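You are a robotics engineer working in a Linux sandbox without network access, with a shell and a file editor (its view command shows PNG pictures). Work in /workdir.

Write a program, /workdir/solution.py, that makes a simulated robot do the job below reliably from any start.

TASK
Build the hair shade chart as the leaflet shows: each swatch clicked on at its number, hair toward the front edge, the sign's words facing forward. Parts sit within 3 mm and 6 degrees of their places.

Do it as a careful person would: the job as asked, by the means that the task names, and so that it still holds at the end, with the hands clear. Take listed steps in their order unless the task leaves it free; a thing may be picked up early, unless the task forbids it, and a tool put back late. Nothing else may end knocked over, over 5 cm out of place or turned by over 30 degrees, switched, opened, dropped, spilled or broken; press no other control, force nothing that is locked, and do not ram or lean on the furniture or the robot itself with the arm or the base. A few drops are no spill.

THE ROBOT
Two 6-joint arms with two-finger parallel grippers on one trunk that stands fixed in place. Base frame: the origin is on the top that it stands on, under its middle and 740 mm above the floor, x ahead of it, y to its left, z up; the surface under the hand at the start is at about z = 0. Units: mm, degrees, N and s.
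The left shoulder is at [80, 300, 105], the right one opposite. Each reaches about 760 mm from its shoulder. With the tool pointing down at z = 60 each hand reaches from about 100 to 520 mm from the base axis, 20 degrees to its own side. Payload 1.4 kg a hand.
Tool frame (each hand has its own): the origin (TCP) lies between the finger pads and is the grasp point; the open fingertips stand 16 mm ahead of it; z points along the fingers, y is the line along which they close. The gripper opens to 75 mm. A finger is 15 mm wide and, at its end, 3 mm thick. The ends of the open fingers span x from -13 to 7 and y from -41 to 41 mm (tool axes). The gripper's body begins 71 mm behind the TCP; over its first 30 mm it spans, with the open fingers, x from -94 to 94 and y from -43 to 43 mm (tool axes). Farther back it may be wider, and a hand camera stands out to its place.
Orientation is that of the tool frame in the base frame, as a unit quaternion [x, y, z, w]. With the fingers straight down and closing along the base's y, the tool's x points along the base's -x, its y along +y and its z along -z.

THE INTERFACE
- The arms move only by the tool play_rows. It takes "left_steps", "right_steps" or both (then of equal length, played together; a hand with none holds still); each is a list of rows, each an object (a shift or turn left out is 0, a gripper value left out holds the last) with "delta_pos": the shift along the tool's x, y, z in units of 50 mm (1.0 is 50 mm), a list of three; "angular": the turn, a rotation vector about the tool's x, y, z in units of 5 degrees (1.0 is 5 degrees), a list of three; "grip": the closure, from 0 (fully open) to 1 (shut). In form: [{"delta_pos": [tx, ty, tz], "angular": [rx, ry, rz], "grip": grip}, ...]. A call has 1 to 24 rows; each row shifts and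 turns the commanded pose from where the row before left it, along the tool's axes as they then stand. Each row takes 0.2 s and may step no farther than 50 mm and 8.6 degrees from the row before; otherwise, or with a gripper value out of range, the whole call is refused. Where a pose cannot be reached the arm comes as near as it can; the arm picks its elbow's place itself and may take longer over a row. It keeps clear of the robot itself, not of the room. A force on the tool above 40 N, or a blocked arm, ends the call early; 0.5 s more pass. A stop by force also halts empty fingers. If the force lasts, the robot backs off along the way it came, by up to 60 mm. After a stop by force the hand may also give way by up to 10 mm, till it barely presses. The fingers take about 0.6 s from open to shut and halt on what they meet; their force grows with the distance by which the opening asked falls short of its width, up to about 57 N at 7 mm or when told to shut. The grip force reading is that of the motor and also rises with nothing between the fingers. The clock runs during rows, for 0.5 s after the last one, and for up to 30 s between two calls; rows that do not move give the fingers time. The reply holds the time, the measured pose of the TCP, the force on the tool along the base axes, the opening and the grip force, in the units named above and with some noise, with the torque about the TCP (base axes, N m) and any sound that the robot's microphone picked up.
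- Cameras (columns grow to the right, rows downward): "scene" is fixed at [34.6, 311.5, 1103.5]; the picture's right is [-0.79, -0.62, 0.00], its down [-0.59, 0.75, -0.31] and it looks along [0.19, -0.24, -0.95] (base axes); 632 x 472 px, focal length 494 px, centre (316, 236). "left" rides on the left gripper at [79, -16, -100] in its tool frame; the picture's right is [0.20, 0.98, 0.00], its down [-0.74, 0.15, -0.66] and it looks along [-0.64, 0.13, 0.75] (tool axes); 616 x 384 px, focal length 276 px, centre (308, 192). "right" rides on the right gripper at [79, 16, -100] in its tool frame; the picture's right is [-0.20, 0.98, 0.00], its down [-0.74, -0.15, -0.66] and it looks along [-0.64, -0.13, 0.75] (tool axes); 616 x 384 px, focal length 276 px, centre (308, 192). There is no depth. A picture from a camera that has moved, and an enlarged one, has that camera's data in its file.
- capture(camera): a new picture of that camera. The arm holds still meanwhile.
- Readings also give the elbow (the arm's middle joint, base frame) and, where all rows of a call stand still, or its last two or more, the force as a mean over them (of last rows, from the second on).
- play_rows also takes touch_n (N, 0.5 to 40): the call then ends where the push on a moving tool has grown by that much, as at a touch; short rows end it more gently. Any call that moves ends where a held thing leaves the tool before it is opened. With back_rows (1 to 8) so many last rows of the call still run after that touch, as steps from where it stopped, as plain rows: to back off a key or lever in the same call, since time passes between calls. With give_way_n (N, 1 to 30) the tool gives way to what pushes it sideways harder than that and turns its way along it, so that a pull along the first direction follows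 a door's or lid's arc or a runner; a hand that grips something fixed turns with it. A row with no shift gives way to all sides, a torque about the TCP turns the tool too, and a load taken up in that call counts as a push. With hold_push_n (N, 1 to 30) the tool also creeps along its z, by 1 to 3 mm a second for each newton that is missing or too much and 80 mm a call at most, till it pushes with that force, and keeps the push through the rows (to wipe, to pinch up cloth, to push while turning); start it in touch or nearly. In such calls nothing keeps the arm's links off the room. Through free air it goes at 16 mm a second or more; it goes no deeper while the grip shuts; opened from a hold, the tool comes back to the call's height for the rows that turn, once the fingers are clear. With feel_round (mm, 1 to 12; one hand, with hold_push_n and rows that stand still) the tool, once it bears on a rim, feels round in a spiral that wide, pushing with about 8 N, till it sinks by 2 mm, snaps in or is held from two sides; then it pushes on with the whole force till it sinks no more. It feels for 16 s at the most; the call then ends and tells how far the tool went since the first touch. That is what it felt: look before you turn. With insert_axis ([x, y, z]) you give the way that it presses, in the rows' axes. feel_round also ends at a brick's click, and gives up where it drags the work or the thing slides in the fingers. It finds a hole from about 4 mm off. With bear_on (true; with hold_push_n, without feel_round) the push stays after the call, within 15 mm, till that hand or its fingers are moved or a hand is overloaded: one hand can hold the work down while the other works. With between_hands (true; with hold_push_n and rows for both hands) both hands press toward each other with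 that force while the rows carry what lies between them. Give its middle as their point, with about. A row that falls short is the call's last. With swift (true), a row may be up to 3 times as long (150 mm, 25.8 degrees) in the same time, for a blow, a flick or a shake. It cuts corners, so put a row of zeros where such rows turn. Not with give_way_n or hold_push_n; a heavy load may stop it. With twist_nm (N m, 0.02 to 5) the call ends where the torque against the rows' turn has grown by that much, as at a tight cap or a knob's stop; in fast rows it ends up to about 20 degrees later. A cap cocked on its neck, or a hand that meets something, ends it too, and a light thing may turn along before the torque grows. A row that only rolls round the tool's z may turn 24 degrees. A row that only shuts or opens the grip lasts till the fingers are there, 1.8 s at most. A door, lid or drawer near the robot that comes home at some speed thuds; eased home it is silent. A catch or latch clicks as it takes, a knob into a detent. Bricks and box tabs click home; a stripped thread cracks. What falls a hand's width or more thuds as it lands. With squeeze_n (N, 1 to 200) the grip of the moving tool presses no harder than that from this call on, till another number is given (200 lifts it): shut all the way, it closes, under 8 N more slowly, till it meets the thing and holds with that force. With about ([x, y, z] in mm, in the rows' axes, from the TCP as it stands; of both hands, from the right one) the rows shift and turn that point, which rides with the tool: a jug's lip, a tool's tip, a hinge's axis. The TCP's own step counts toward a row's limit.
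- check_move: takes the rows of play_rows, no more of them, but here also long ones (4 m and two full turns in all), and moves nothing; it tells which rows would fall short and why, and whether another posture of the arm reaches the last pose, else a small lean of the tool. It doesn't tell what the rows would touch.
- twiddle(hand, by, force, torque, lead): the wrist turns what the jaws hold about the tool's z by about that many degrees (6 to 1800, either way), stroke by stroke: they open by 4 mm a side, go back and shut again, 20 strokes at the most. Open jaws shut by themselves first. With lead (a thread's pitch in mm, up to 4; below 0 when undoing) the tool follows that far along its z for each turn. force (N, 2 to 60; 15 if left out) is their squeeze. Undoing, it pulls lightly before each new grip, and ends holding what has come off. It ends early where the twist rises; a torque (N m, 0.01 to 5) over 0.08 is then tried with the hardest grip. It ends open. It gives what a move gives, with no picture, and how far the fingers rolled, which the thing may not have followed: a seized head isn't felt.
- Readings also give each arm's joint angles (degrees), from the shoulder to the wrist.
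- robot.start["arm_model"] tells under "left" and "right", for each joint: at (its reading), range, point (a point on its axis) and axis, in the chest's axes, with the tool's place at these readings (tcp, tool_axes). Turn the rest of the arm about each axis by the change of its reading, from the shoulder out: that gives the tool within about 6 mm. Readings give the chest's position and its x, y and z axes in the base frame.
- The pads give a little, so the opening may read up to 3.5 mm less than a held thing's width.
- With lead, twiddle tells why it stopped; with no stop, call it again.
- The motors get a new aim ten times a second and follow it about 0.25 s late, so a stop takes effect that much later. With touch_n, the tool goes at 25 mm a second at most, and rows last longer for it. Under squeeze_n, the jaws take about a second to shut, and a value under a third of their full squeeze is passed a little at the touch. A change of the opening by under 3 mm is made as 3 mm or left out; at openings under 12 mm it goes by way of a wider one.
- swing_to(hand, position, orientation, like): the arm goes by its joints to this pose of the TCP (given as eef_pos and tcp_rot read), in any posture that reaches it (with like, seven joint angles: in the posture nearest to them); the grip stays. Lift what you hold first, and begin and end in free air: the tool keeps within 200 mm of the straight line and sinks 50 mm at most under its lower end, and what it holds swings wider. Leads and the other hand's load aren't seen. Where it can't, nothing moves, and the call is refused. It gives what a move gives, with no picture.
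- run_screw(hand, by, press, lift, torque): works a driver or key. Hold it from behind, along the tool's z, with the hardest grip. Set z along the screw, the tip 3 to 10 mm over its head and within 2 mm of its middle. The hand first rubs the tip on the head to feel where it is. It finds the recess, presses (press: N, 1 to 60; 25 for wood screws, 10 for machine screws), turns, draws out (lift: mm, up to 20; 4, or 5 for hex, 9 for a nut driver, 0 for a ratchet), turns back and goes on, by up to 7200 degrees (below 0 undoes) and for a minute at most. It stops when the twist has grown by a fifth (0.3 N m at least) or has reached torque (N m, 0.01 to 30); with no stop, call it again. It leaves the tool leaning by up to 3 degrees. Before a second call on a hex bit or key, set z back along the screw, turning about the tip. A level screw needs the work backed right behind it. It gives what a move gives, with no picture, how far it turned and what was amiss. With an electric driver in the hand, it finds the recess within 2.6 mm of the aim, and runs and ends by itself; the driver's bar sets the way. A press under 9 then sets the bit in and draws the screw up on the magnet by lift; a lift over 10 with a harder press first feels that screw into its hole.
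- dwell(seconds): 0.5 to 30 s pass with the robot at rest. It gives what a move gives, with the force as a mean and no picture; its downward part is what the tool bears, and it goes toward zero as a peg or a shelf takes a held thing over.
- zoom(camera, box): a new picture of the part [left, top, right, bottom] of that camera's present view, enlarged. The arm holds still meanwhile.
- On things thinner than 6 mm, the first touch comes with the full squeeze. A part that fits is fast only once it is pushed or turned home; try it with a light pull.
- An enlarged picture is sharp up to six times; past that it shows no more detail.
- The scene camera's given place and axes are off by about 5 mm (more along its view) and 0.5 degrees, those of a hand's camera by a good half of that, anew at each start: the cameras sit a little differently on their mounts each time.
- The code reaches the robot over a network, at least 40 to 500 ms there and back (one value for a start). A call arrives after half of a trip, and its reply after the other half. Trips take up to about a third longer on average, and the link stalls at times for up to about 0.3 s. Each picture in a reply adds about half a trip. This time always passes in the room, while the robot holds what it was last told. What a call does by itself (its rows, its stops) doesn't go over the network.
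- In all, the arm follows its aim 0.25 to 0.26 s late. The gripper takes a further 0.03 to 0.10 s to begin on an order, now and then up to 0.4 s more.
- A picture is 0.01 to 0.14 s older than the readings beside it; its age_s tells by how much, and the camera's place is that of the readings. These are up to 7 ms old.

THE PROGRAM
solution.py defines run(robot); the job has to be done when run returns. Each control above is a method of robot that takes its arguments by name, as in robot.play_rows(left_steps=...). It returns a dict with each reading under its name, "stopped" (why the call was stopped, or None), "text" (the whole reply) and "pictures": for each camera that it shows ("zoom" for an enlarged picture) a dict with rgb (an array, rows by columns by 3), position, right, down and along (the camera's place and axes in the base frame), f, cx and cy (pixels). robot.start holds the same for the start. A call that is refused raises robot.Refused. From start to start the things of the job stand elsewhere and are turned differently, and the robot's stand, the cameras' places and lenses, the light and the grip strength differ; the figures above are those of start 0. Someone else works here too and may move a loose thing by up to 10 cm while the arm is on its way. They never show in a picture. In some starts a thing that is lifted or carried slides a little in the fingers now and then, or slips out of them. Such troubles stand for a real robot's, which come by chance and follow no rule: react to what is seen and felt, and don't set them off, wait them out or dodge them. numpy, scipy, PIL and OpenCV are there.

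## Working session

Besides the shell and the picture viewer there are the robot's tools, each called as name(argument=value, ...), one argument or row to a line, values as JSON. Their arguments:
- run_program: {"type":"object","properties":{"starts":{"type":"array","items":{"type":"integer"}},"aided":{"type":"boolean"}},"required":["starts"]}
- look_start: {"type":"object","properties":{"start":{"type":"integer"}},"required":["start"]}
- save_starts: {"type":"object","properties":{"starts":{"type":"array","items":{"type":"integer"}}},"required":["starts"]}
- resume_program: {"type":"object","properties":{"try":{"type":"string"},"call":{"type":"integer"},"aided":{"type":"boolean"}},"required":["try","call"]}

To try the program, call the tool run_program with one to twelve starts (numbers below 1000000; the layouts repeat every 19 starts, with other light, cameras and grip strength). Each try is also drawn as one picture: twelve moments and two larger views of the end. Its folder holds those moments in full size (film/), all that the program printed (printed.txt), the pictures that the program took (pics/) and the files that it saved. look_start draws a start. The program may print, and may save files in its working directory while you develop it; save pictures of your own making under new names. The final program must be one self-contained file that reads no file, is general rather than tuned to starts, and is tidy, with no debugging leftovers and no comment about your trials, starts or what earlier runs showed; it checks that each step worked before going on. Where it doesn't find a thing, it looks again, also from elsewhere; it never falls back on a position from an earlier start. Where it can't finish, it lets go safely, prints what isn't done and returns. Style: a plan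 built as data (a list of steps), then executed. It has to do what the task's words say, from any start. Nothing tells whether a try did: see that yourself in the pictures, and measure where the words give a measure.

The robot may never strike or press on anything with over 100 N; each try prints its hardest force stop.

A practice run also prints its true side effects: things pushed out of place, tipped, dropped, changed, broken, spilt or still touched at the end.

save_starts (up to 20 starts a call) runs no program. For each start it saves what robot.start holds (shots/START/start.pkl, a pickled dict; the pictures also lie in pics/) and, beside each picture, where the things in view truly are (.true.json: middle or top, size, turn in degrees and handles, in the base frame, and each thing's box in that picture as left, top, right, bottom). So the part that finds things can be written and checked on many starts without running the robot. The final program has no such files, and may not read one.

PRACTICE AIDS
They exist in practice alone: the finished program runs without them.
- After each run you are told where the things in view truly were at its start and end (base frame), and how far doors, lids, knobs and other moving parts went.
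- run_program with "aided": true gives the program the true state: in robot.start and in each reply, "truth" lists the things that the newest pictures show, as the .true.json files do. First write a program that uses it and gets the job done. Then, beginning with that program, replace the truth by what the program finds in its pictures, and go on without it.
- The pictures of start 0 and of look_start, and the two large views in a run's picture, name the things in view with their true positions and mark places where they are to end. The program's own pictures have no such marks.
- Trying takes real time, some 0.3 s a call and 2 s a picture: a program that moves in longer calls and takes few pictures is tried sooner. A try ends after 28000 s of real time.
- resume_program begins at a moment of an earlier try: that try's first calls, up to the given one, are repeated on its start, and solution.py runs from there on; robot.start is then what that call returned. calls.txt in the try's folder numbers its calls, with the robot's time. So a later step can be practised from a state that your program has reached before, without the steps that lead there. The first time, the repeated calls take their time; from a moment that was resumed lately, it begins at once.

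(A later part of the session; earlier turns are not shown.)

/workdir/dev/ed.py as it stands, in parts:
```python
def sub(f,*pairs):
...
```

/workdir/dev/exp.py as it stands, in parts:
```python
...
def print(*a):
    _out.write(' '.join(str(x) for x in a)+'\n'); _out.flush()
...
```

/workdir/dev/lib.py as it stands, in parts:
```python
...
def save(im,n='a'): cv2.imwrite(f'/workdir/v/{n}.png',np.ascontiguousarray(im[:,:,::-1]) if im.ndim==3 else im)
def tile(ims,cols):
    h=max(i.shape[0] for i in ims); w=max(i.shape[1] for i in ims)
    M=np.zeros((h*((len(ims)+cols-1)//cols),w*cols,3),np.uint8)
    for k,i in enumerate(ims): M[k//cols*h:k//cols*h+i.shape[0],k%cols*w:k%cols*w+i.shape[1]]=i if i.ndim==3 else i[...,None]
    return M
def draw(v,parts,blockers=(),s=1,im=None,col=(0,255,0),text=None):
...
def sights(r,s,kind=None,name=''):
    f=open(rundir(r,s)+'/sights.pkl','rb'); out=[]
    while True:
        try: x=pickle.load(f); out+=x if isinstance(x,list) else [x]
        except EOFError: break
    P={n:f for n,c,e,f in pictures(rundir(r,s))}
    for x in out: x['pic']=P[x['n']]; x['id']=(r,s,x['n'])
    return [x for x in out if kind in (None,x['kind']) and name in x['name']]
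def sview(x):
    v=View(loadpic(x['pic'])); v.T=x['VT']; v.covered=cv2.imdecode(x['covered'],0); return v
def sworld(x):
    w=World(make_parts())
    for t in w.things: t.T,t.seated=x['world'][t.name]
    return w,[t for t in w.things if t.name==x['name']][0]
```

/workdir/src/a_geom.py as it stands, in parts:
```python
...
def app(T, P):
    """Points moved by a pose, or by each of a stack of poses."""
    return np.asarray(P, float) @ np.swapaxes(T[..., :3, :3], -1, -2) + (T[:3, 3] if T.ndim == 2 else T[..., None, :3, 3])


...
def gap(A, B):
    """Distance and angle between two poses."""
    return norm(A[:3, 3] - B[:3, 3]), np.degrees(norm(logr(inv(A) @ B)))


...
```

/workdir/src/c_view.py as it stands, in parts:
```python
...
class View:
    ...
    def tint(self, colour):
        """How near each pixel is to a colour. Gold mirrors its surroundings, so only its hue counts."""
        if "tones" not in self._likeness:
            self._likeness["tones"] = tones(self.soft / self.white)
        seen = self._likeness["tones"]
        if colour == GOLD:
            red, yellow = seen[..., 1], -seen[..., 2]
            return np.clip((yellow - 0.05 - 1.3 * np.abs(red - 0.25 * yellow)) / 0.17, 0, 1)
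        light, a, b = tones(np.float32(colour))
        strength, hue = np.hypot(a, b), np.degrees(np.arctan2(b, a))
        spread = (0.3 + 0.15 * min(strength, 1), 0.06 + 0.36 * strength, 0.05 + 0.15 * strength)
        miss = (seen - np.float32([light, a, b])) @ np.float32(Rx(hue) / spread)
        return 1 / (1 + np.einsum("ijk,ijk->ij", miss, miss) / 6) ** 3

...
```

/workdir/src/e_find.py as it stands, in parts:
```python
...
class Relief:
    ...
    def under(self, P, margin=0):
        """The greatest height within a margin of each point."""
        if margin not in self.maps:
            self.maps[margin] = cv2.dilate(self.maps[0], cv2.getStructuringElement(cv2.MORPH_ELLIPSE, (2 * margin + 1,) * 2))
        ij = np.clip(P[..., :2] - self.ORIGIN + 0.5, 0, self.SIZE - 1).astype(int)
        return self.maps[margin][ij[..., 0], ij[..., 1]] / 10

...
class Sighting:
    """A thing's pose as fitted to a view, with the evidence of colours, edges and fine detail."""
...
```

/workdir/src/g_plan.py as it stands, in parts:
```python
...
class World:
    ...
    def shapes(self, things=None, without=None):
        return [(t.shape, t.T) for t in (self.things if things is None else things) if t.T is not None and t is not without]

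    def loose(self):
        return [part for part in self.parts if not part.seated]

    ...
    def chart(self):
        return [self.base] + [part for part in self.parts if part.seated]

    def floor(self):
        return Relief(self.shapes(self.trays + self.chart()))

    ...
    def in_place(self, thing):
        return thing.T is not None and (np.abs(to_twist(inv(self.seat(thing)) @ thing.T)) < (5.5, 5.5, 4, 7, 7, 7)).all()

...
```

```bash
cd /workdir && cat src/h_eyes.py
```

```text
# ---------------------------------------------------------------- looking


def around(point, radius):
    return np.clip(point[:2] + radius * np.array([[-1], [1]]), *TABLE)


class Eyes:
    """Keeps the world up to date from the scene camera and the hands' cameras."""

    def __init__(self, link, arms, world):
        self.link, self.arms, self.world = link, arms, world
        self.levelling, self.scene = None, None

    def scene_view(self):
        """An enlarged picture of the table from the scene camera, with the arms masked."""
        view = self.link.view("scene", zoom=3)
        if self.levelling is not None:
            view.T = self.levelling @ view.T
        for arm in self.arms:
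            arm.mask(view, arm.q)
        return view.around(grid(*TABLE.T, [0, 80]))

    def find(self, view, thing, area):
        """Looks for something that stands on the bare table, and tells whether it is seen."""
        seen = search(view, thing, area, Relief([]), self.world.shapes(self.world.parts))
        note("  find", thing.name, seen.T[:3, 3], round(yaw_of(seen.T)), round(tilt_of(seen.T)), np.array([seen.paint, seen.edges, seen.marks]))  #D
        if seen.evidence > -0.3:
            thing.T = seen.T
        return seen.evidence > -0.3

    def hunt(self, view, parts, area):
        """Looks for better sightings of some parts. The best are taken first, and masked for the rest of the search."""
        world, floor, sightings = self.world, self.world.floor(), dict.fromkeys(parts)
        known = [part for part in world.parts if part not in parts and part.evidence >= 0]
        view = view.without(world.shapes([world.leaflet] + [part for part in known if not isinstance(part, Strip)]))
        while sightings:
            sightings = {part: seen or search(view, part, area, floor, world.shapes(known)) for part, seen in sightings.items()}
            part = max(sightings, key=lambda part: sightings[part].evidence)
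            seen = sightings.pop(part)
            note("  hunt", part.name, seen.T[:3, 3], round(yaw_of(seen.T)), round(tilt_of(seen.T)), np.array([seen.paint, seen.edges, seen.marks, seen.evidence]))  #D
            if seen.evidence > part.evidence:
                part.clues = []
                part.seen_at(seen)
            if seen.evidence >= 0 and not isinstance(part, Strip):
                view = view.without(world.shapes([part]))
                for other, rival in sightings.items():
                    if not view.shows(view.project(app(rival.T, other.shape.boxes.mean(2)))).all():
                        sightings[other] = None if gap(rival.T, seen.T)[0] < 100 else rival

    def confirm(self, view, thing, T):
        """Whether the scene camera shows a thing at about a pose. A loose thing's pose follows if it has crept."""
        seen = Sighting(view, thing, T, (2, 2, 0, 0, 0, 1.5), self.world.shapes(self.world.parts, thing))
        note("  confirm", thing.name, seen.fit.twist, np.array([seen.paint, seen.edges, seen.marks]))  #D
        there = seen.score > thing.proof - 0.15
        if there and not thing.seated:
            thing.T = seen.T if max(gap(seen.T, T)) > 2 else T
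        return there

    def check_chart(self, view):
        """Follows the base if it has moved, and takes back the seats of parts that aren't seen in them."""
        world, base = self.world, self.world.base
        found = fit([view], world.shapes(world.chart()), base.T, (3, 3, 0, 0, 0, 1))
        note("  chart", found.twist, round(found.score, 2), found.count)  #D
        if found.score > 0.4:
            base.T = found.move @ base.T
        elif not self.find(view, base, around(base.T[:3, 3], 130)):
            return
        for part in world.chart()[1:]:
            part.T = world.seat(part)
        for part in world.chart()[1:]:
            part.seated = self.confirm(view, part, part.T)

    def hideout(self, arm):
        """The joint angles at which an arm hides least of the table from the scene camera."""
        def hidden(q):
            view = View(self.link.robot.start["pictures"]["scene"])
            arm.mask(view, q)
            crowded = norm(arm.chain.fk(q)[:3, 3] - view.T[:3, 3]) < 300
            return np.round(crowded - view.shows(view.project(grid(*np.linspace((170, -450), (550, 530), 25).T, [0]))).mean(), 2)

        return min(HIDEOUTS, key=hidden)

    def level(self, view):
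        """Finds the base, and corrects the scene camera's height and tilt by its known size."""
        base, eye = self.world.base, shift(*view.T[:3, 3])
        if not self.find(view, base, TABLE):
            raise Setback("the base is not to be seen")
        error = fit([view], [(base.shape, base.T)], eye, (40, 40, 4, 0.12, 0.12, 2), tries=0).twist * (0, 0, 1, 1, 1, 0)
        note("  level", error)  #D
        self.levelling = eye @ inv(eye @ from_twist(error))
        view.T = self.levelling @ view.T
        self.find(view, base, around(base.T[:3, 3], 130))

    def survey(self):
        """Finds everything from the scene camera."""
        world, view = self.world, self.scene_view()
        (self.level if self.levelling is None else self.check_chart)(view)
        for thing, place in zip([*world.trays, world.leaflet], ((0, 330, 0), (0, -330, 0), (280, 0, 0))):
            if thing.T is None or not self.confirm(view, thing, thing.T):
                self.find(view, thing, around(app(world.base.T, place), 240))
        for part in world.loose():
            if part.T is not None and not self.confirm(view, part, part.T):
                part.evidence = min(part.evidence, -0.05)
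        self.hunt(view, world.doubtful(), TABLE)
        self.scene = view.around(grid(*TABLE.T, [0]))
        snap("survey", self.scene, world.shapes())  #D

    def roughly_align(self, view, tool, doubt):
        """The tool's pose at which its camera's picture agrees best with the scene camera's."""
        rng = np.random.default_rng(0)
        uv = rng.uniform(20, view.size - 20, (1500, 2))
        P = view.onto(uv[view.shows(uv)], 10)
        P[:, 2] = self.world.relief().under(P)
        P = P[(P[:, 2] < 30) & ((P[:, :2] > TABLE[0]) & (P[:, :2] < TABLE[1])).all(1) & self.scene.shows(self.scene.project(P))]
        root = np.linalg.cholesky(doubt)

        def misses(x, known, seen):
            uv = view.project(app(tool @ inv(from_twist(root @ x)) @ inv(tool), P))
            seen = view.colours(uv, seen)
            return np.r_[((seen - seen.mean(0)) / seen.std() - (known - known.mean(0)) / known.std()).ravel(), x]

        def slopes(x, *pair):
            return np.array([misses(x + d, *pair) - misses(x - d, *pair) for d in 0.03 * np.eye(6)]).T / 0.06

        seeds = [np.zeros(6), *rng.normal(size=(300, 6))]
        for blur in (8, 4, 2):
            known, seen = (cv2.GaussianBlur(v.soft, (0, 0), blur * v.f / np.median(norm(P - v.T[:3, 3]))) for v in (self.scene, view))
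            pair = self.scene.colours(self.scene.project(P), known), seen
            seeds = sorted(seeds, key=lambda x: np.abs(misses(x, *pair)).sum())[:blur // 2]
            seeds = [least_squares(misses, x, slopes, args=pair, loss="cauchy", f_scale=0.4, max_nfev=15).x for x in seeds]
        note("  rough", root @ seeds[0])  #D
        return tool @ from_twist(root @ seeds[0])

    def look(self, arm, at_chart=False):
        """Takes a picture with a hand's camera, and learns from known things in it where the hand truly is."""
        arm.fix = np.eye(4)
        view, tool, doubt = arm.view(), arm.tool, arm.correction.doubt(arm.q)
        sigma = np.sqrt(np.diag(doubt)) + (0.8, 0.8, 0.8, 0.2, 0.2, 0.2)
        if norm(sigma[:3]) > 9 or norm(sigma[3:]) > 2.5:
            tool = self.roughly_align(view, tool, doubt)
            view.T, sigma = tool @ arm.mount, np.minimum(sigma, (3, 3, 3, 0.8, 0.8, 0.8))
        behind = view.without([(arm.held.shape, tool @ arm.hold)] if arm.held else [], 3)
        landmarks = self.world.chart() if at_chart else self.world.things
        others = self.world.shapes([part for part in self.world.parts if part not in landmarks], arm.held)
        for widen in (1, 2.5):
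            found = fit([behind], self.world.shapes(landmarks, arm.held), tool, widen * sigma, others, int(600 * widen ** 2), 3)
            note("  look", arm.hand, at_chart, found.twist, "sigma", widen * sigma, round(found.score, 2), found.count)  #D
            view.placed = found.score > 0.3 + 1 / np.sqrt(found.count + 1)
            if view.placed:
                tool = inv(found.move) @ tool
                arm.correction.learn(arm.q, tool, found.cov)
                arm.fix = inv(arm.correction.tool(arm.q)) @ tool
                break
        view.T = arm.tool @ arm.mount
        return view

    def examine(self, view, thing):
        """Refines a loose thing's pose from a hand's view, or finds it nearby, or else marks it as lost."""
        world, floor = self.world, self.world.floor()
        record("lying", self, view, thing)  #D
        outline = app(thing.T, thing.shape.corners)
        sink, lean = (0.8, 1) if np.ptp(np.r_[floor.under(outline), floor.under(outline, 4)]) < 1 else (2.5, 3)
        seen = Sighting(view, thing, thing.T, (2.5, 2.5, sink, lean, lean, 2.5), world.shapes(world.chart() + world.loose(), thing),
                        tries=1000)
        note("  lying", thing.name, seen.fit.twist, np.array([seen.paint, seen.edges, seen.marks]))  #D
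        snap("lying", view, world.shapes(without=thing), [(thing.shape, seen.T)])  #D
        if seen.score - 0.5 * seen.paint < 0.78:
            if not self.find(view, thing, around(thing.T[:3, 3], 130), floor, 0.1):
                thing.T = None
            return
        kin = [part for part in world.loose() if type(part) is type(thing)]
        likest = max(kin, key=lambda part: sum(seen.looks_like(part)) + 0.15 * (part is thing))
        if likest is not thing:
            note("  IT IS", likest.name)  #D
            thing.T = likest.T if likest.T is not None and gap(likest.T, seen.T)[0] > 15 else None
        likest.seen_at(seen.T, seen.view)

    def in_hand(self, view, arm):
        """Refines how the held thing sits between the fingers, where it may have slid."""
        thing, tool = arm.held, arm.tool
        record("held", self, view, thing, arm)  #D
        T, axes = tool @ arm.first_hold, tool @ shift(*PINCH)
        seen = Sighting(view, thing, T, (1.5, 0.5, 1, 0.4, 1, 0.4), axes=axes)
        note("  in hand", thing.name, seen.fit.twist, np.array([seen.paint, seen.edges, seen.marks]))  #D
        if seen.edges < 0.62:
            slid = Sighting(view, thing, T, (5, 0.5, 5, 0.5, 12, 0.5), axes=axes, tries=1500)
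            note("  slid?", thing.name, slid.fit.twist, np.array([slid.paint, slid.edges, slid.marks]))  #D
            if slid.score > seen.score + 0.15:
                seen, arm.first_hold = slid, inv(tool) @ slid.T
        snap("held", view, self.world.shapes(without=thing), [(thing.shape, seen.T)])  #D
        if seen.edges < 0.35:
            raise Setback("it is not seen between the fingers")
        arm.hold = inv(tool) @ seen.T
```

```bash
cd /workdir && cat src/i_job.py; cat mk.sh; cat dev/wrap.py dev/x1.py
```

```text
# ---------------------------------------------------------------- the job

LOOKOUTS = np.array([(5, 0, 100, 68, 90, 0), (45, 5, 100, 62, 90, 30), (50, 25, 75, 70, 100, -50)], float)
PRESS_FORCES, MOST_MOVES, MOST_SETBACKS = (24, 33), 14, 4


class Builder:
    def __init__(self, robot, parts):
        self.link, self.world = Link(robot), World(parts)
        self.arms = [Arm(self.link, hand) for hand in ("left", "right")]
        self.eyes = Eyes(self.link, self.arms, self.world)
        self.stale = self.upset = False

    # Moving about

    def sweep(self, arm, goal, width=None):
        """Moves an arm to some joint angles, over whatever is in the way."""
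        arm.anchor()
        arm.fix = np.eye(4)
        corners = route(arm, goal, self.world.relief(arm.held), width or arm.width)
        arm.play([*arm.paced(corners, 0.7 if arm.held else 1), goal], width)

    def clear_away(self, but=None):
        for arm in self.arms:
            if arm is not but and arm.q[0] > REST[0] + 5:
                self.sweep(arm, REST)

    def travel(self, arm, T, width=None):
        self.clear_away(but=arm)
        arm.fix = np.eye(4)
        self.sweep(arm, arm.angles(T), width)

    # Looking

    def survey(self):
        """Swings both arms out of the scene camera's sight and finds everything."""
        aside = np.r_[-90, REST[1:]]
        for arm in self.arms:
            self.sweep(arm, aside)
            arm.play(arm.paced([self.eyes.hideout(arm)], 1))
        try:
            self.eyes.survey()
        finally:
            for arm in self.arms:
                arm.play(arm.paced([aside, REST], 1))
                arm.anchored = None
        self.stale = False

    def look_around(self, wanted):
        """Looks from the scene camera, and then from the hands for as long as more is wanted."""
        self.survey()
        for arm, q in itertools.product(reversed(self.arms), LOOKOUTS):
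            if wanted():
                self.clear_away(but=arm)
                self.sweep(arm, q, 75)
                view = self.eyes.look(arm)
                snap("cal", view, self.world.shapes())  #D
                if view.placed and self.world.doubtful():
                    self.eyes.hunt(arm.view(zoom=1.875), self.world.doubtful(), around(view.onto(view.c, 0), 250))

    def get_ready(self):
        """Finds everything. Looking from all lookouts also teaches where the hands truly are."""
        self.look_around(lambda: True)
        sign = self.world.parts[-1]
        if sign.T is not None:
            self.world.fixtures.append((HOLDER, shift(z=-sign.T[2, 3]) @ sign.T))

    def sight(self, arm):
        """Where the held part is over the chart, by a fresh picture."""
        view = self.eyes.look(arm, at_chart=True)
        if not view.placed:
            self.stale = True
            raise Setback("the chart is not where it was")
        self.eyes.in_hand(view, arm)

    # Handling a part

    def approach(self, thing, move):
        """Hovers over a thing and tells whether it lies as the move expects."""
        expected, tool = thing.T, thing.T @ move.grip
        self.travel(move.arm, shift(z=headroom(thing, thing.T, tool)) @ tool, max(move.width + 13, 45))
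        self.eyes.examine(self.eyes.look(move.arm), thing)
        return thing.T is not None and max(gap(expected, thing.T)) < 8

    def pick(self, thing, move):
        arm, T = move.arm, thing.T @ move.grip
        T[2, 3] += max(0, 2.5 - self.world.relief(thing).clearance(app(T, finger_points(move.width + 2)), 0))
        arm.settle(shift(z=headroom(thing, thing.T, T) - 10) @ T, T, width=move.width + 13)
        if gap(arm.tool, T)[0] > 2:
            arm.settle(T)
        arm.grip(0)
        note("  width", arm.width)  #D
        if not max(move.width - 5.5, 1.5) < arm.width < move.width + 2:
            raise Setback("the fingers missed it")
        hold, pinch, axis = inv(arm.tool) @ thing.T, app(move.grip, PINCH), np.abs(move.grip[:3, 1]).argmax()
        squared = rotv(np.cross(hold[:3, axis] * np.sign(hold[1, axis]), (0, 1, 0))) @ hold[:3, :3]
        arm.hold = arm.first_hold = pose(squared, app(hold, pinch) * (1, 0, 1) - squared @ pinch)
        arm.held, arm.taken_at = thing, thing.T
        thing.clicked = self.link.clicked = False
        arm.glide(shift(z=HOVER) @ arm.tool)

    def let_go(self, arm):
        """Opens the fingers with the arm relaxed, and lifts them clear."""
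        thing, rise = arm.held, HOVER
        if thing:
            thing.T, arm.held = arm.tool @ arm.hold, None
            rise = headroom(thing, thing.T, arm.tool)
        arm.play([arm.q] * 3, min(arm.width + 13, 75))
        arm.glide(shift(z=rise) @ arm.tool)

    def put_down(self, thing, move):
        arm = move.arm
        self.travel(arm, shift(z=20) @ move.target @ inv(arm.hold))
        self.eyes.in_hand(self.eyes.look(arm), arm)
        arm.play(arm.straight([shift(z=z) @ move.target @ inv(arm.hold) for z in (12, -2)], 0.2))
        self.let_go(arm)
        thing.T = pose(move.target[:3, :3], np.r_[thing.T[:2, 3], move.target[2, 3]])

    def enter(self, arm, entry):
        """Leads the held part through one stage of its way in, again and again till it has gone in."""
        def probes(T):
            return app(arm.tool @ arm.hold, entry.probes) - app(T, entry.probes)

        for nudge in entry.nudges:
            way = self.world.base.T @ shift(*nudge) @ entry.poses
            lifted, aim = shift(z=max(0, -probes(way[0])[:, 2].min())) @ arm.tool, way[0] @ inv(arm.hold)
            arm.settle(lifted, shift(-entry.in_front) @ aim, aim)
            self.sight(arm)
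            for _ in range(4):
                note("  aim", nudge, probes(way[0]))  #D
                if probes(way[0])[:, 2].min() > 4:
                    arm.glide(shift(-entry.in_front, 0, 3) @ arm.tool)
                    arm.glide(shift(-entry.in_front) @ way[0] @ inv(arm.hold))
                elif (np.abs(probes(way[0])[:, :2]) < entry.within).all():
                    break
                arm.settle(way[0] @ inv(arm.hold))
            way = way @ inv(arm.hold)
            arm.play([*arm.straight(way[1:], 0.1), *arm.shaken(arm.angles(way[-1]))[2:]])
            note("  DOWN", probes(self.world.seat(arm.held)), arm.reading("wrist_force"))  #D
            if probes(self.world.seat(arm.held))[:, 2].max() < entry.under:
                return
        raise Setback("it does not go in")

    def insert(self, thing, move):
        arm = move.arm
        self.travel(arm, self.world.way_in(thing)[0] @ inv(arm.hold))
        self.sight(arm)
        for entry in thing.entries:
            self.enter(arm, entry)
        self.let_go(arm)
        thing.T = move.target
        self.eyes.examine(self.eyes.look(arm, at_chart=True), thing)
        note("  RESULT", thing.name, thing.T is not None and to_twist(inv(move.target) @ thing.T))  #D

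    def press_home(self, thing, move):
        """Presses on a swatch's clip with the shut fingertips till it is heard to click."""
        arm, R = move.arm, (self.world.seat(thing) @ move.grip)[:3, :3]
        tip, top = np.array([1 - np.clip(30 * R[2, 0], -3, 3), 0, 16]), app(self.world.seat(thing), (0, 0, thing.shape.hi[2]))
        above, touching, clear = (pose(R, top + (0, 0, z) - R @ tip) for z in (5, -2.5, 18))
        for force in PRESS_FORCES:
            arm.settle(above, width=0)
            pressing = arm.angles(touching) + np.outer([0.15, 0.4, 0.7, 0.92, 1, 1, 0.7, 0.35, 0.1], arm.push(np.array([0, 0, -force]), top))
            arm.play([*arm.straight([touching], 0.1), *pressing, *map(arm.angles, (touching, above, clear))])
            note("  pressed", force, self.link.clicked)  #D
            if self.link.clicked:
                return

    def take_back(self, arm):
        """Returns what a hand still holds to where it was taken. Tried for a second time, it leaves that undone."""
        thing, origin, arm.taken_at = arm.held, arm.taken_at, None
        arm.grip(0)
        if arm.width < 1.5:
            thing.T = arm.held = None
        elif origin is not None:
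            arm.glide(shift(z=max(0, 95 - app(arm.tool @ arm.hold, thing.shape.corners)[:, 2].min())) @ arm.tool)
            self.travel(arm, shift(z=HOVER) @ origin @ inv(arm.hold))
            arm.glide(origin @ inv(arm.hold), 0.15)

    def recover(self):
        """After a setback, brings both hands into free air and empty."""
        for arm in self.arms if self.upset else ():
            if arm.held:
                self.take_back(arm)
            if arm.held or self.world.relief().clearance(app(arm.tool, finger_points(arm.width)), 10) < 5:
                self.let_go(arm)
        self.upset = False

    def choose_move(self, thing):
        checkpoint(self, thing.name)  #D
        if thing.T is None or self.stale:
            self.look_around(lambda: thing.T is None)
        move = None if thing.T is None else next_move(self.world, self.arms, thing)
        if move is None:
            self.stale = True
            raise Setback("it is not to be seen" if thing.T is None else "no hand can take it")
        note(" move", move.arm.hand, round(move.cost, 2), move.final, move.target[:3, 3], round(yaw_of(move.target)), round(tilt_of(move.target)), "grip", move.grip[:3, 2], app(move.grip, PINCH))  #D
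        return move

    def advance(self, thing, move):
        """Takes a part one move nearer to being fitted."""
        if not self.approach(thing, move):
            return
        self.link.clicked = thing.clicked
        if not self.world.in_place(thing) or thing.stuck:
            self.pick(thing, move)
            (self.insert if move.final else self.put_down)(thing, move)
        if self.world.in_place(thing):
            if thing.clicks and not self.link.clicked:
                self.press_home(thing, move)
            thing.T, thing.clicked = self.world.seat(thing), self.link.clicked
            thing.stuck = thing.clicks and not thing.clicked
            thing.seated = not thing.stuck

    def fit(self, thing):
        """Makes move after move, and starts afresh after setbacks, till a part is in its seat."""
        setbacks = 0
        for _ in range(MOST_MOVES):
            if thing.seated or setbacks == MOST_SETBACKS:
                return
            move = None
            try:
                self.recover()
                move = self.choose_move(thing)
                self.advance(thing, move)
            except Setback as trouble:
                print(f"{thing.name}: {trouble}")
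                note("SETBACK", trouble)  #D
                setbacks, self.upset = setbacks + 1, True
                thing.blunders += [move] if move else []

    def carry_out(self, step):
        """Fits a step's parts, looks the whole chart over, and sees again to whatever is not found in its seat."""
        if all(part.seated for part in step.needs) and not all(part.seated for part in step.parts):
            for part in step.parts:
                self.fit(part)
            fitted = self.world.chart()[1:]
            self.recover()
            self.survey()
            for part in fitted:
                self.fit(part)

    def finish(self):
        """Leaves both hands empty and clear."""
        for action in (self.recover, self.recover, self.clear_away):
            attempt(action)


def attempt(action, *arguments):
    try:
        action(*arguments)
        return True
    except Setback as trouble:
        print(trouble)
        note("SETBACK", trouble)  #D
        return False


Step = collections.namedtuple("Step", "parts needs")


def make_plan():
    """The leaflet's steps in their order: the parts to fit, and those that must be in place for it."""
    strips, posts = {row: Strip(row) for row in CHART}, [Post("left post", 1), Post("right post", -1)]
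    return [Step(list(strips.values()), needs=[]),
            *(Step([Swatch(row, column) for column in range(len(COLUMNS))], needs=[strips[row]]) for row in CHART),
            Step(posts, needs=[]),
            Step([Sign("sign")], needs=posts)]


def run(robot):
    plan = make_plan()
    builder = Builder(robot, [part for step in plan for part in step.parts])
    builder.plan = plan  #D
    if any(attempt(builder.get_ready) for _ in range(2)):
        for step in plan * 2:
            attempt(builder.carry_out, step)
    builder.finish()
    undone = [part.name for part in builder.world.loose()]
    print("Not done: " + ", ".join(undone) if undone else "The shade chart is built.")
    checkpoint(builder, "end")  #D
#!/bin/bash
# dev build: mk.sh tail.py
cd /workdir; cat src/*.py dev/wrap.py dev/$1 > solution.py; python -m py_compile solution.py


# ---- development harness
import os, pickle, time, traceback, glob, io
np.set_printoptions(precision=2, suppress=True, linewidth=200)
_S = dict(n=0, t=0, t0=time.time(), out=None)
def note(*a):
    if _S['out'] is None: _S['out'] = open('out.txt', 'w')
    _S['out'].write('%d %.0f ' % (_S['n'], _S['t']) + ' '.join(' '.join(str(x).split()) if isinstance(x, np.ndarray) else str(x) for x in a) + '\n'); _S['out'].flush()
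def called(name, arguments, reply):
    _S['n'] += 1; _S['t'] = reply.get('t', _S['t'])
    extra = {k: v for k, v in reply.items() if not k.startswith(('left', 'right', 'chest', 'stopped in', 'stops so')) and k not in ('t', 'text', 'pictures') and v}
    if extra and (name not in ('capture', 'zoom') or 'heard' in extra): note('   !!', extra)
    with open('log.pkl', 'ab') as f: pickle.dump((_S['n'], name, arguments, {k: v for k, v in reply.items() if k != 'pictures'}), f)
def snap(tag, v, parts, more=()):
    im = v.rgb.copy()
    for ps, bl, col in ((parts, more, (0, 255, 0)), (more, (), (255, 0, 255))):
        if ps:
            uv = v.project(v.outline(ps, bl)[0])
            for u in uv[v.shows(uv)]: cv2.circle(im, tuple(int(x) for x in np.rint(u * 16)), 8, col, -1, cv2.LINE_AA, 4)
    cv2.imwrite('s%04d_%s.jpg' % (_S['n'], tag), im[:, :, ::-1])
def record(kind, eyes, view, thing, arm=None):
    with open('sights.pkl', 'ab') as f: pickle.dump(dict(kind=kind, n=_S['n'], VT=view.T, covered=cv2.imencode('.png', view.covered)[1], name=thing.name, world={t.name: (t.T, t.seated) for t in eyes.world.things}, tool=arm and arm.tool, first=arm and arm.first_hold), f)
class _P(pickle.Pickler):
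    def persistent_id(s, o):
        if o is _S.get('robot', _S): return 'robot'
        if isinstance(o, type) and globals().get(o.__name__) is o and o.__name__ != 'Rotation': return o.__name__
class _U(pickle.Unpickler):
    def persistent_load(s, k): return _S.get('robot') if k == 'robot' else globals()[k]
def checkpoint(b, tag):
    note('== CHECKPOINT', tag, 'real %.0f cpu %.0f' % (time.time() - _S['t0'], time.process_time()))
    sc = b.eyes.scene
    if sc is not None and not os.path.exists('scene.pkl'):
        c = copy.copy(sc); c.soft = None; c._edge_maps = None; c._likeness = {}; c.rgb = cv2.imencode('.jpg', sc.rgb, [1, 97])[1]; _P(open('scene.pkl', 'wb')).dump(c)
    b.eyes.scene = None
    for t in b.world.things:
        if t.seated or not isinstance(t, Post): t.clues = []
        for v, _ in t.clues: v._edge_maps = None; v._likeness = {}
    with open('c%04d.pkl' % _S['n'], 'wb') as f: _P(f).dump(b)
    b.eyes.scene = sc
def restore(d, n):
    b = _U(open('%s/c%04d.pkl' % (d, n), 'rb')).load()
    c = b.eyes.scene = _U(open(d + '/scene.pkl', 'rb')).load(); c.rgb = cv2.imdecode(c.rgb, 1); c.soft = cv2.GaussianBlur(c.rgb.astype(np.float32), (0, 0), 0.7)
    return b
cv2.setNumThreads(1)
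_run = run
def run(robot):
    _S['robot']=robot
    try: _run(robot)
    except Exception: note(traceback.format_exc()); raise
```

```bash
cd /workdir && cat dev/lib.py dev/ed.py dev/po.py; ls dev runs v | head -150; df -h . | tail -1
```

```text
import glob, json, pickle, time, sys, os
for _f in sorted(glob.glob('/workdir/src/*.py')): exec(compile(open(_f).read(),_f,'exec'))
exec(open('/workdir/dev/wrap.py').read())
def note(*a): print(*a)
def snap(*a): pass
def called(*a): pass
def make_parts(): return [p for s in make_plan() for p in s.parts]
def record(*a): pass
def loadpic(f):
    f=f[:-4] if f.endswith('.png') else f
    p=json.load(open(f+'.json')); p={k:np.array(v) if isinstance(v,list) else v for k,v in p.items()}
    p['rgb']=cv2.imread(f+'.png')[:,:,::-1].copy(); return p
def save(im,n='a'): cv2.imwrite(f'/workdir/v/{n}.png',np.ascontiguousarray(im[:,:,::-1]) if im.ndim==3 else im)
def tile(ims,cols):
    h=max(i.shape[0] for i in ims); w=max(i.shape[1] for i in ims)
    M=np.zeros((h*((len(ims)+cols-1)//cols),w*cols,3),np.uint8)
    for k,i in enumerate(ims): M[k//cols*h:k//cols*h+i.shape[0],k%cols*w:k%cols*w+i.shape[1]]=i if i.ndim==3 else i[...,None]
    return M
def draw(v,parts,blockers=(),s=1,im=None,col=(0,255,0),text=None):
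    if im is None:
        im=v.rgb.copy(); im[v.covered>0]=im[v.covered>0]//2+np.array([40,0,0],np.uint8)
        im=cv2.resize(im,None,fx=s,fy=s,interpolation=cv2.INTER_CUBIC if s>1 else cv2.INTER_AREA)
    if parts:
        P,D=v.outline(parts,blockers); uv=v.project(P)
        for u in uv[v.shows(uv)]: cv2.circle(im,tuple(int(x) for x in np.rint(((u+.5)*s-.5)*16)),12,col,-1,cv2.LINE_AA,4)
    if text: cv2.putText(im,text,(3,12),0,.45,(255,255,0))
    return im
def rect(v,F,xr,yr,s):
    X,Y=np.meshgrid(np.arange(xr[1],xr[0],-1/s),np.arange(yr[1],yr[0],-1/s),indexing='ij')
    return v.colours(v.project(app(F,np.stack([X,Y,0*X],-1)))).astype(np.uint8)
def runpics(run):
    """(call, name, kw, readings, picture file) for each picture of a run that saved log.pkl"""
    d=glob.glob(f'/workdir/runs/{run:03d}_*')[0]
    log=pickle.load(open(d+'/log.pkl','rb'))
    fs=sorted([f for f in glob.glob(d+'/pics/*.png') if not os.path.basename(f).startswith('000_')],key=lambda f:int(os.path.basename(f).split('_')[0]))
    out=[];last=None
    for n,name,kw,e in log:
        if 'left_eef_pos' in e: last=e
        if name in('capture','zoom') and len(out)<len(fs): out.append((n,name,kw,last,fs[len(out)]))
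    return out,log
def readT(e,h): return pose(Rotation.from_quat(e[h+'_tcp_rot']).as_matrix(),e[h+'_eef_pos'])

def coverfingers(v,T,w):
    for s in(-1,1):
        P=np.array([(9,0,17),(-6,0,17),(9,4,17),(-6,4,17),(14,0,-65),(-65,0,-65),(18,26,-65),(-65,26,-65)],float)
        P[:,1]=s*(P[:,1]+w/2); v.cover(app(T,P),3*v.f/130)
    v.cover(app(T,grid([-94,5],[-60,60],[-66,-80])),5)
def mosaic(s):
    fs=sorted(glob.glob(f'/workdir/runs/006_start{s}/pics/*zoom.png'))
    return stitch(loadpic(sorted(glob.glob(f'/workdir/runs/006_start{s}/pics/*scene.png'))[-1]),[loadpic(f) for f in fs],3)
SV=[0,1,2,6,7,9,12,14,16,17]
def truth(s):
    T={}
    for cam in ['scene','left','right']:
        for t in json.load(open(f'/workdir/shots/{s%19}/pics/000_{cam}.true.json'))['things']: T[(t['name'],tuple(t['centre']))]=t
    return list(T.values())
def calls(d):
    f=open(d+'/log.pkl','rb'); out=[]
    while True:
        try: out.append(pickle.load(f))
        except EOFError: return out
def pictures(d):
    fs=sorted([f for f in glob.glob(d+'/pics/*.png') if not os.path.basename(f).startswith('000_')],key=lambda f:int(os.path.basename(f).split('_')[0]))
    out=[];last=None
    for n,name,kw,e in calls(d):
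        if 'left_eef_pos' in e: last=e
        if name in('capture','zoom') and len(out)<len(fs): out.append((n,kw['camera'],last,fs[len(out)]))
    return out
def rundir(r,s): return '/workdir/runs/%03d_start%d'%(r,s)
class Replay:
    """Gives the recorded pictures in their order; a move sets the readings to those of the next picture."""
    class Refused(Exception): pass
    def __init__(s,d,start,after=0):
        s.pics=[p for p in pictures(d) if p[0]>after]; s.start=pickle.load(open(f'/workdir/shots/{start}/start.pkl','rb')); s.n=0; s.moved=True
    def __getattr__(s,name):
        def f(**kw):
            if name not in('capture','zoom'): s.moved=True; return s.pics[0][2] if s.pics else s.e
            if name=='capture' and not s.moved: return dict(pictures={kw['camera']:loadpic(s.file)})
            s.moved=False
            if name=='zoom' and not (s.pics and 'zoom' in s.pics[0][3]): return dict(pictures={'zoom':loadpic(s.file)})
            s.n,c,s.e,file=s.pics.pop(0); s.file=file; assert c==kw['camera'],(s.n,c,kw)
            return dict(pictures={'zoom' if name=='zoom' else c:loadpic(file)})
        return f
SURVEYS=[(16,s) for s in (20,330033,110011,23,550055,69,48,6006,8008,37,33,36)]+[(12,s) for s in (27,19,21,24,25,26)]+[(10,2)]
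def alltruth(s):
    T={}
    for k in os.listdir('/workdir/shots'):
        if int(k)%19==s%19:
            for cam in ['scene','left','right']:
                for t in json.load(open(f'/workdir/shots/{k}/pics/000_{cam}.true.json'))['things']: T[(t['name'],tuple(np.round(np.array(t['centre'])/4)))]=t
    return list(T.values())
def errors(w,s):
    """rigid offset of the world from the truth, and each thing's remaining error"""
    tr=alltruth(s); ts=[t for t in [w.base]+w.parts if t.T is not None]
    C=np.array([app(t.T,(t.shape.lo+t.shape.hi)/2 if not isinstance(t,Swatch) else (-19.3,0,8.5)) for t in ts]); key=lambda t:type(t).__name__.lower() if not isinstance(t,Sign) else 'chart sign'
    cand=[np.array([x['centre'] for x in tr if key(t) in x['name']]) for t in ts]
    M=shift(*(cand[0][0]-C[0])[:2])
    for _ in range(3):
        D=np.array([c[norm(c-p).argmin()] for c,p in zip(cand,app(M,C))]); ok=norm(D-app(M,C))<25
        a,b=C[ok]-C[ok].mean(0),D[ok]-D[ok].mean(0); R=Rz(np.degrees(np.angle(((b[:,0]+1j*b[:,1])*(a[:,0]-1j*a[:,1])).sum())))
        M=pose(R,(D[ok].mean(0)-R@C[ok].mean(0))*(1,1,0))
    w.M=M; return np.r_[(C[0]-app(M,C[0]))[:2],-yaw_of(M)],{t.name:e for t,e in zip(ts,app(M,C)-D)}
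def sights(r,s,kind=None,name=''):
    f=open(rundir(r,s)+'/sights.pkl','rb'); out=[]
    while True:
        try: x=pickle.load(f); out+=x if isinstance(x,list) else [x]
        except EOFError: break
    P={n:f for n,c,e,f in pictures(rundir(r,s))}
    for x in out: x['pic']=P[x['n']]; x['id']=(r,s,x['n'])
    return [x for x in out if kind in (None,x['kind']) and name in x['name']]
def sview(x):
    v=View(loadpic(x['pic'])); v.T=x['VT']; v.covered=cv2.imdecode(x['covered'],0); return v
def sworld(x):
    w=World(make_parts())
    for t in w.things: t.T,t.seated=x['world'][t.name]
    return w,[t for t in w.things if t.name==x['name']][0]
def sub(f,*pairs):
    p='/workdir/'+(f if '/' in f else 'src/'+f+'.py'); s=open(p).read()
    for a,b in zip(pairs[::2],pairs[1::2]):
        if isinstance(a,tuple):
            assert s.count(a[0])==1,(s.count(a[0]),a[0]); i=s.index(a[0]); j=s.index(a[1],i) if a[1] else len(s); s=s[:i]+b+s[j:]
        else:
            assert s.count(a)==1,(s.count(a),a); s=s.replace(a,b)
    open(p,'w').write(s)
exec(open('lib.py').read())
def note(*a): print('  ',*a[2:])
for r,s in SURVEYS[int(sys.argv[1])::2]:
    b=restore(f'/workdir/v/w{s}',0); v=b.eyes.scene; w=b.world
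    posts=[p for p in w.parts if isinstance(p,Post)]
    for p in posts: p.lose()
    out=[]; note=lambda *a: out.append(a[-1]); b.eyes.hunt(v,posts,TABLE); E=errors(w,s)[1]
    print(s,*out,*[np.round(E.get(p.name,np.nan),1) for p in posts])
dev:
a.py
calib.py
camT.pkl
e1.py
e2.py
e3.py
e4.py
ed.py
exp.py
f1.py
j1.py
j2.py
kin.py
labels.pkl
lib.py
lv.py
mkprints.py
p1.py
p2.py
p3.py
po.py
prints.txt
r1.py
reach.py
sv.py
t1.py
t10.py
t11.py
t12.py
t13.py
t14.py
t2.py
t3.pkl
t3.py
t4.py
t5.py
t6.py
t7.py
t8.py
t9.py
vu.py
wrap.py
x1.py
x2.py
x3.py

runs:
002_start3
003_start4
004_start4
005_start4
005_start8
006_start0
006_start1
006_start12
006_start14
006_start16
006_start17
006_start2
006_start6
006_start7
006_start9
007_start3
007_start4
008_start3
008_start4
009_start3
010_start2
010_start3
010_start7
010_start9
012_start19
012_start20
012_start21
012_start22
012_start23
012_start24
012_start25
012_start26
012_start27
012_start28
016_start110011
016_start20
016_start23
016_start33
016_start330033
016_start36
016_start37
016_start48
016_start550055
016_start6006
016_start69
016_start8008

v:
a.png
b.png
c.png
g0.png
g1.png
g2.png
g3.png
g4.png
lv110011.pkl
lv19.pkl
lv2.pkl
lv20.pkl
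lv21.pkl
lv23.pkl
lv24.pkl
lv25.pkl
lv26.pkl
lv27.pkl
lv33.pkl
lv36.pkl
lv37.pkl
lv48.pkl
lv550055.pkl
lv6006.pkl
lv69.pkl
lv8008.pkl
sv_110011.txt
sv_19.txt
sv_2.txt
sv_20.txt
sv_21.txt
sv_23.txt
sv_24.txt
sv_25.txt
sv_26.txt
sv_27.txt
sv_33.txt
sv_330033.txt
sv_36.txt
sv_37.txt
sv_48.txt
sv_550055.txt
sv_6006.txt
sv_69.txt
sv_8008.txt
w110011
w19
w2
w20
w21
w23
w24
w25
w26
/dev/vda        252G  4.2G   77G   6% /
```

```bash
cd /workdir/dev && cat > /tmp/e.py <<'EOF'
exec(open('/workdir/dev/ed.py').read())
sub('c_view','np.abs(red - 0.25 * yellow)) / 0.17','np.abs(red - 0.25 * yellow + 0.03)) / 0.13')
EOF
python /tmp/e.py; (timeout 550 python po.py 0 > /tmp/p0.txt 2>&1 &  timeout 550 python po.py 1 > /tmp/p1.txt 2>&1; wait); cat /tmp/p0.txt /tmp/p1.txt
```

```text
20 [0.86 0.86 0.35 0.29] [0.89 0.77 0.35 0.24] [-4.5 -2.3 -0.1] [-1.9  1.7 -2.5]
110011 [0.77 0.88 0.7  0.5 ] [ 0.43  0.7   0.   -0.37] [-1.2  0.6 -0.1] nan
550055 [0.81 0.84 0.35 0.33] [0.92 0.8  0.17 0.3 ] [-0.7  0.3 -0. ] [-0.7 -0.2 -0.1]
48 [0.95 0.82 0.   0.27] [0.92 0.82 0.35 0.32] [-0. -1. -0.] [-0.4 -0.7 -0.1]
8008 [0.79 0.84 0.7  0.48] [0.87 0.84 0.27 0.34] [ 0.3 -0.3 -0. ] [ 0.  -0.6 -0. ]
33 [0.86 0.77 0.7  0.48] [0.93 0.82 0.   0.26] [-0.1 -1.  -0. ] [-0.3 -0.3 -0. ]
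27 [0.92 0.84 0.56 0.53] [0.81 0.87 0.35 0.36] [-1.1  1.3 -0. ] [ 0.3  1.  -0. ]
21 [0.87 0.86 0.7  0.58] [0.91 0.81 0.35 0.4 ] [-0.1 -0.4 -0. ] [-0.  -0.3 -0. ]
25 [0.93 0.82 0.11 0.31] [0.79 0.57 0.35 0.04] [-0.1 -0.9 -0. ] [-2.5 -0.2 -0.1]
2 [0.85 0.79 0.35 0.32] [0.75 0.82 0.35 0.25] [-0.6  0.8 -0. ] [-0.5  0.7 -0. ]
330033 [0.82 0.85 0.35 0.34] [0.81 0.74 0.02 0.06] [-2.3 -4.1 -0. ] [-1.9 -3.8 -0. ]
23 [0.87 0.67 0.35 0.22] [ 0.67  0.73  0.   -0.1 ] [-0.2  0.7 -0. ] [-0.4  0.3 -0.1]
69 [0.83 0.77 0.7  0.45] [0.76 0.85 0.   0.11] [-0.1  1.2 -0. ] [-0.5  1.1 -0. ]
6006 [0.84 0.82 0.61 0.47] [0.9  0.8  0.02 0.21] [ 0.  -0.1 -0.1] [ 0.1 -0.  -0. ]
37 [0.88 0.88 0.35 0.44] [0.86 0.76 0.1  0.17] [-0.2 -0.1 -0.1] [-0.2  0.1 -0.1]
36 [0.91 0.83 0.35 0.42] [0.92 0.79 0.35 0.38] [-0.1 -0.6 -0. ] [ 0.2 -0.8 -0. ]
19 [0.86 0.9  0.7  0.61] [0.78 0.86 0.35 0.31] [-0.2  0.1 -0.1] [-0.4 -0.4 -0. ]
24 [0.82 0.83 0.65 0.47] [0.82 0.69 0.09 0.05] [-0.2 -0.3 -0.1] [-0.2 -0.1 -0. ]
26 [0.91 0.71 0.35 0.3 ] [0.92 0.8  0.   0.13] [-0.6 -0.3 -0. ] [ 1.6 -1.1  0.2]
```

```bash
cd /workdir/dev && cat > ex1.py <<'EOF'
exec(open('lib.py').read())
for r,s in [[(10,3),(10,2)],[(10,7),(10,9)]][int(sys.argv[1])]:
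    for x in sights(r,s,'lying'):
        v=sview(x); w,t=sworld(x); floor=w.floor()
        outline = app(t.T, t.shape.corners)
        sink, lean = (0.8, 1) if np.ptp(np.r_[floor.under(outline), floor.under(outline, 4)]) < 1 else (2.5, 3)
        seen = Sighting(v, t, t.T, (2.5, 2.5, sink, lean, lean, 2.5), w.shapes(w.chart() + w.loose(), t), tries=1000)
        print(s,x['n'],t.name.replace(' ','_'),int(w.in_place(t)),'%.2f %.2f %.2f %.2f'%(seen.paint,seen.edges,seen.marks,seen.evidence),'%.0f %.0f'%gap(t.T,seen.T))
EOF
(python ex1.py 0 > /tmp/p0.txt 2>&1 & python ex1.py 1 > /tmp/p1.txt 2>&1; wait); cat /tmp/p0.txt /tmp/p1.txt > /tmp/p.txt; wc -l /tmp/p.txt; for k in strip swatch post sign; do echo $k $(grep -c $k /tmp/p.txt); grep $k /tmp/p.txt | sort -k8 -n | head -9; done
```

```text
107 /tmp/p.txt
strip 18
9 33 natural_strip 0 0.38 0.71 0.00 -0.01 1 0
9 46 natural_strip 1 0.46 0.72 0.00 0.08 2 0
7 32 natural_strip 0 0.35 0.86 0.00 0.12 0 0
9 79 fashion_strip 1 0.50 0.76 0.00 0.16 1 1
3 32 natural_strip 0 0.40 0.88 0.00 0.18 0 0
9 65 fashion_strip 0 0.46 0.85 0.00 0.21 1 0
9 49 warm_strip 0 0.45 0.87 0.00 0.22 0 0
7 73 fashion_strip 1 0.51 0.82 0.00 0.23 2 1
9 63 warm_strip 1 0.55 0.78 0.00 0.23 1 0
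swatch 58
3 278 swatch_V2 1 0.18 0.89 0.33 -0.27 1 3
7 131 swatch_4.0 1 0.14 0.87 0.43 -0.27 2 3
9 190 swatch_5.6 1 0.22 0.87 0.46 -0.18 1 2
3 179 swatch_5.6 1 0.65 0.85 -0.03 -0.01 1 3
7 103 swatch_1.0 1 0.42 0.90 0.36 -0.00 1 3
9 112 swatch_1.0 1 0.40 0.90 0.42 0.01 2 3
3 106 swatch_1.0 1 0.51 0.91 0.22 0.03 1 3
9 168 swatch_10.0 1 0.48 0.84 0.46 0.05 3 4
9 270 swatch_9.5 0 0.39 0.88 0.59 0.07 0 2
post 20
9 413 right_post 0 0.40 0.26 0.35 -0.67 5 1
9 430 right_post 0 0.39 0.26 0.35 -0.67 4 1
9 532 right_post 0 0.41 0.26 0.35 -0.66 5 1
9 464 right_post 0 0.39 0.29 0.35 -0.65 3 2
9 481 right_post 0 0.42 0.26 0.35 -0.64 3 2
9 515 right_post 0 0.45 0.27 0.27 -0.64 5 2
9 396 right_post 0 0.40 0.29 0.35 -0.63 7 1
9 447 right_post 0 0.43 0.27 0.35 -0.63 5 1
9 549 right_post 0 0.41 0.29 0.35 -0.63 4 1
sign 5
9 585 sign 0 0.24 0.68 0.00 -0.17 2 1
9 591 sign 0 0.27 0.70 0.00 -0.13 1 1
9 611 sign 1 0.33 0.91 0.00 0.13 4 2
3 394 sign 1 0.38 0.89 0.00 0.17 3 1
3 377 sign 0 0.38 0.90 0.00 0.18 2 2
```

```bash
cd /workdir/dev && awk '{printf "%s %.2f\n",$0,0.5*$5+$6+0.5*$7}' /tmp/p.txt | sort -k11 -n | sed -n 9,24p; echo; grep post /tmp/p.txt | sort -k8 -n | tail -11; python - <<'EOF'
exec(open('lib.py').read())
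ims=[]
for s,n in ((3,278),(7,131),(9,190),(9,585),(9,396),(9,33)):
    x=[x for x in sights(10,s,'lying') if x['n']==n][0]; v=sview(x); w,t=sworld(x)
    ims.append(draw(v,[(t.shape,t.T)],text=f'{s} {n} {t.name}'))
save(tile(ims,2))
EOF
```

```text
9 413 right_post 0 0.40 0.26 0.35 -0.67 5 1 0.64
9 532 right_post 0 0.41 0.26 0.35 -0.66 5 1 0.64
9 481 right_post 0 0.42 0.26 0.35 -0.64 3 2 0.65
9 447 right_post 0 0.43 0.27 0.35 -0.63 5 1 0.66
9 464 right_post 0 0.39 0.29 0.35 -0.65 3 2 0.66
9 396 right_post 0 0.40 0.29 0.35 -0.63 7 1 0.67
9 549 right_post 0 0.41 0.29 0.35 -0.63 4 1 0.67
9 566 right_post 0 0.43 0.28 0.35 -0.62 5 0 0.67
9 583 right_post 0 0.40 0.29 0.35 -0.63 5 0 0.67
9 498 right_post 0 0.41 0.30 0.35 -0.62 3 2 0.68
9 585 sign 0 0.24 0.68 0.00 -0.17 2 1 0.80
9 591 sign 0 0.27 0.70 0.00 -0.13 1 1 0.83
9 33 natural_strip 0 0.38 0.71 0.00 -0.01 1 0 0.90
9 46 natural_strip 1 0.46 0.72 0.00 0.08 2 0 0.95
9 79 fashion_strip 1 0.50 0.76 0.00 0.16 1 1 1.01
7 32 natural_strip 0 0.35 0.86 0.00 0.12 0 0 1.03

9 583 right_post 0 0.40 0.29 0.35 -0.63 5 0
9 498 right_post 0 0.41 0.30 0.35 -0.62 3 2
9 566 right_post 0 0.43 0.28 0.35 -0.62 5 0
9 393 left_post 1 0.67 0.81 0.35 0.16 4 4
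9 365 left_post 0 0.79 0.82 0.14 0.17 1 2
3 375 right_post 1 0.77 0.85 0.35 0.30 1 3
3 364 right_post 0 0.72 0.91 0.35 0.31 2 2
3 361 left_post 1 0.85 0.80 0.35 0.33 2 1
3 336 left_post 0 0.92 0.79 0.30 0.36 0 1
9 378 left_post 0 0.93 0.85 0.35 0.45 1 1
3 347 left_post 0 0.93 0.90 0.35 0.51 1 2
```

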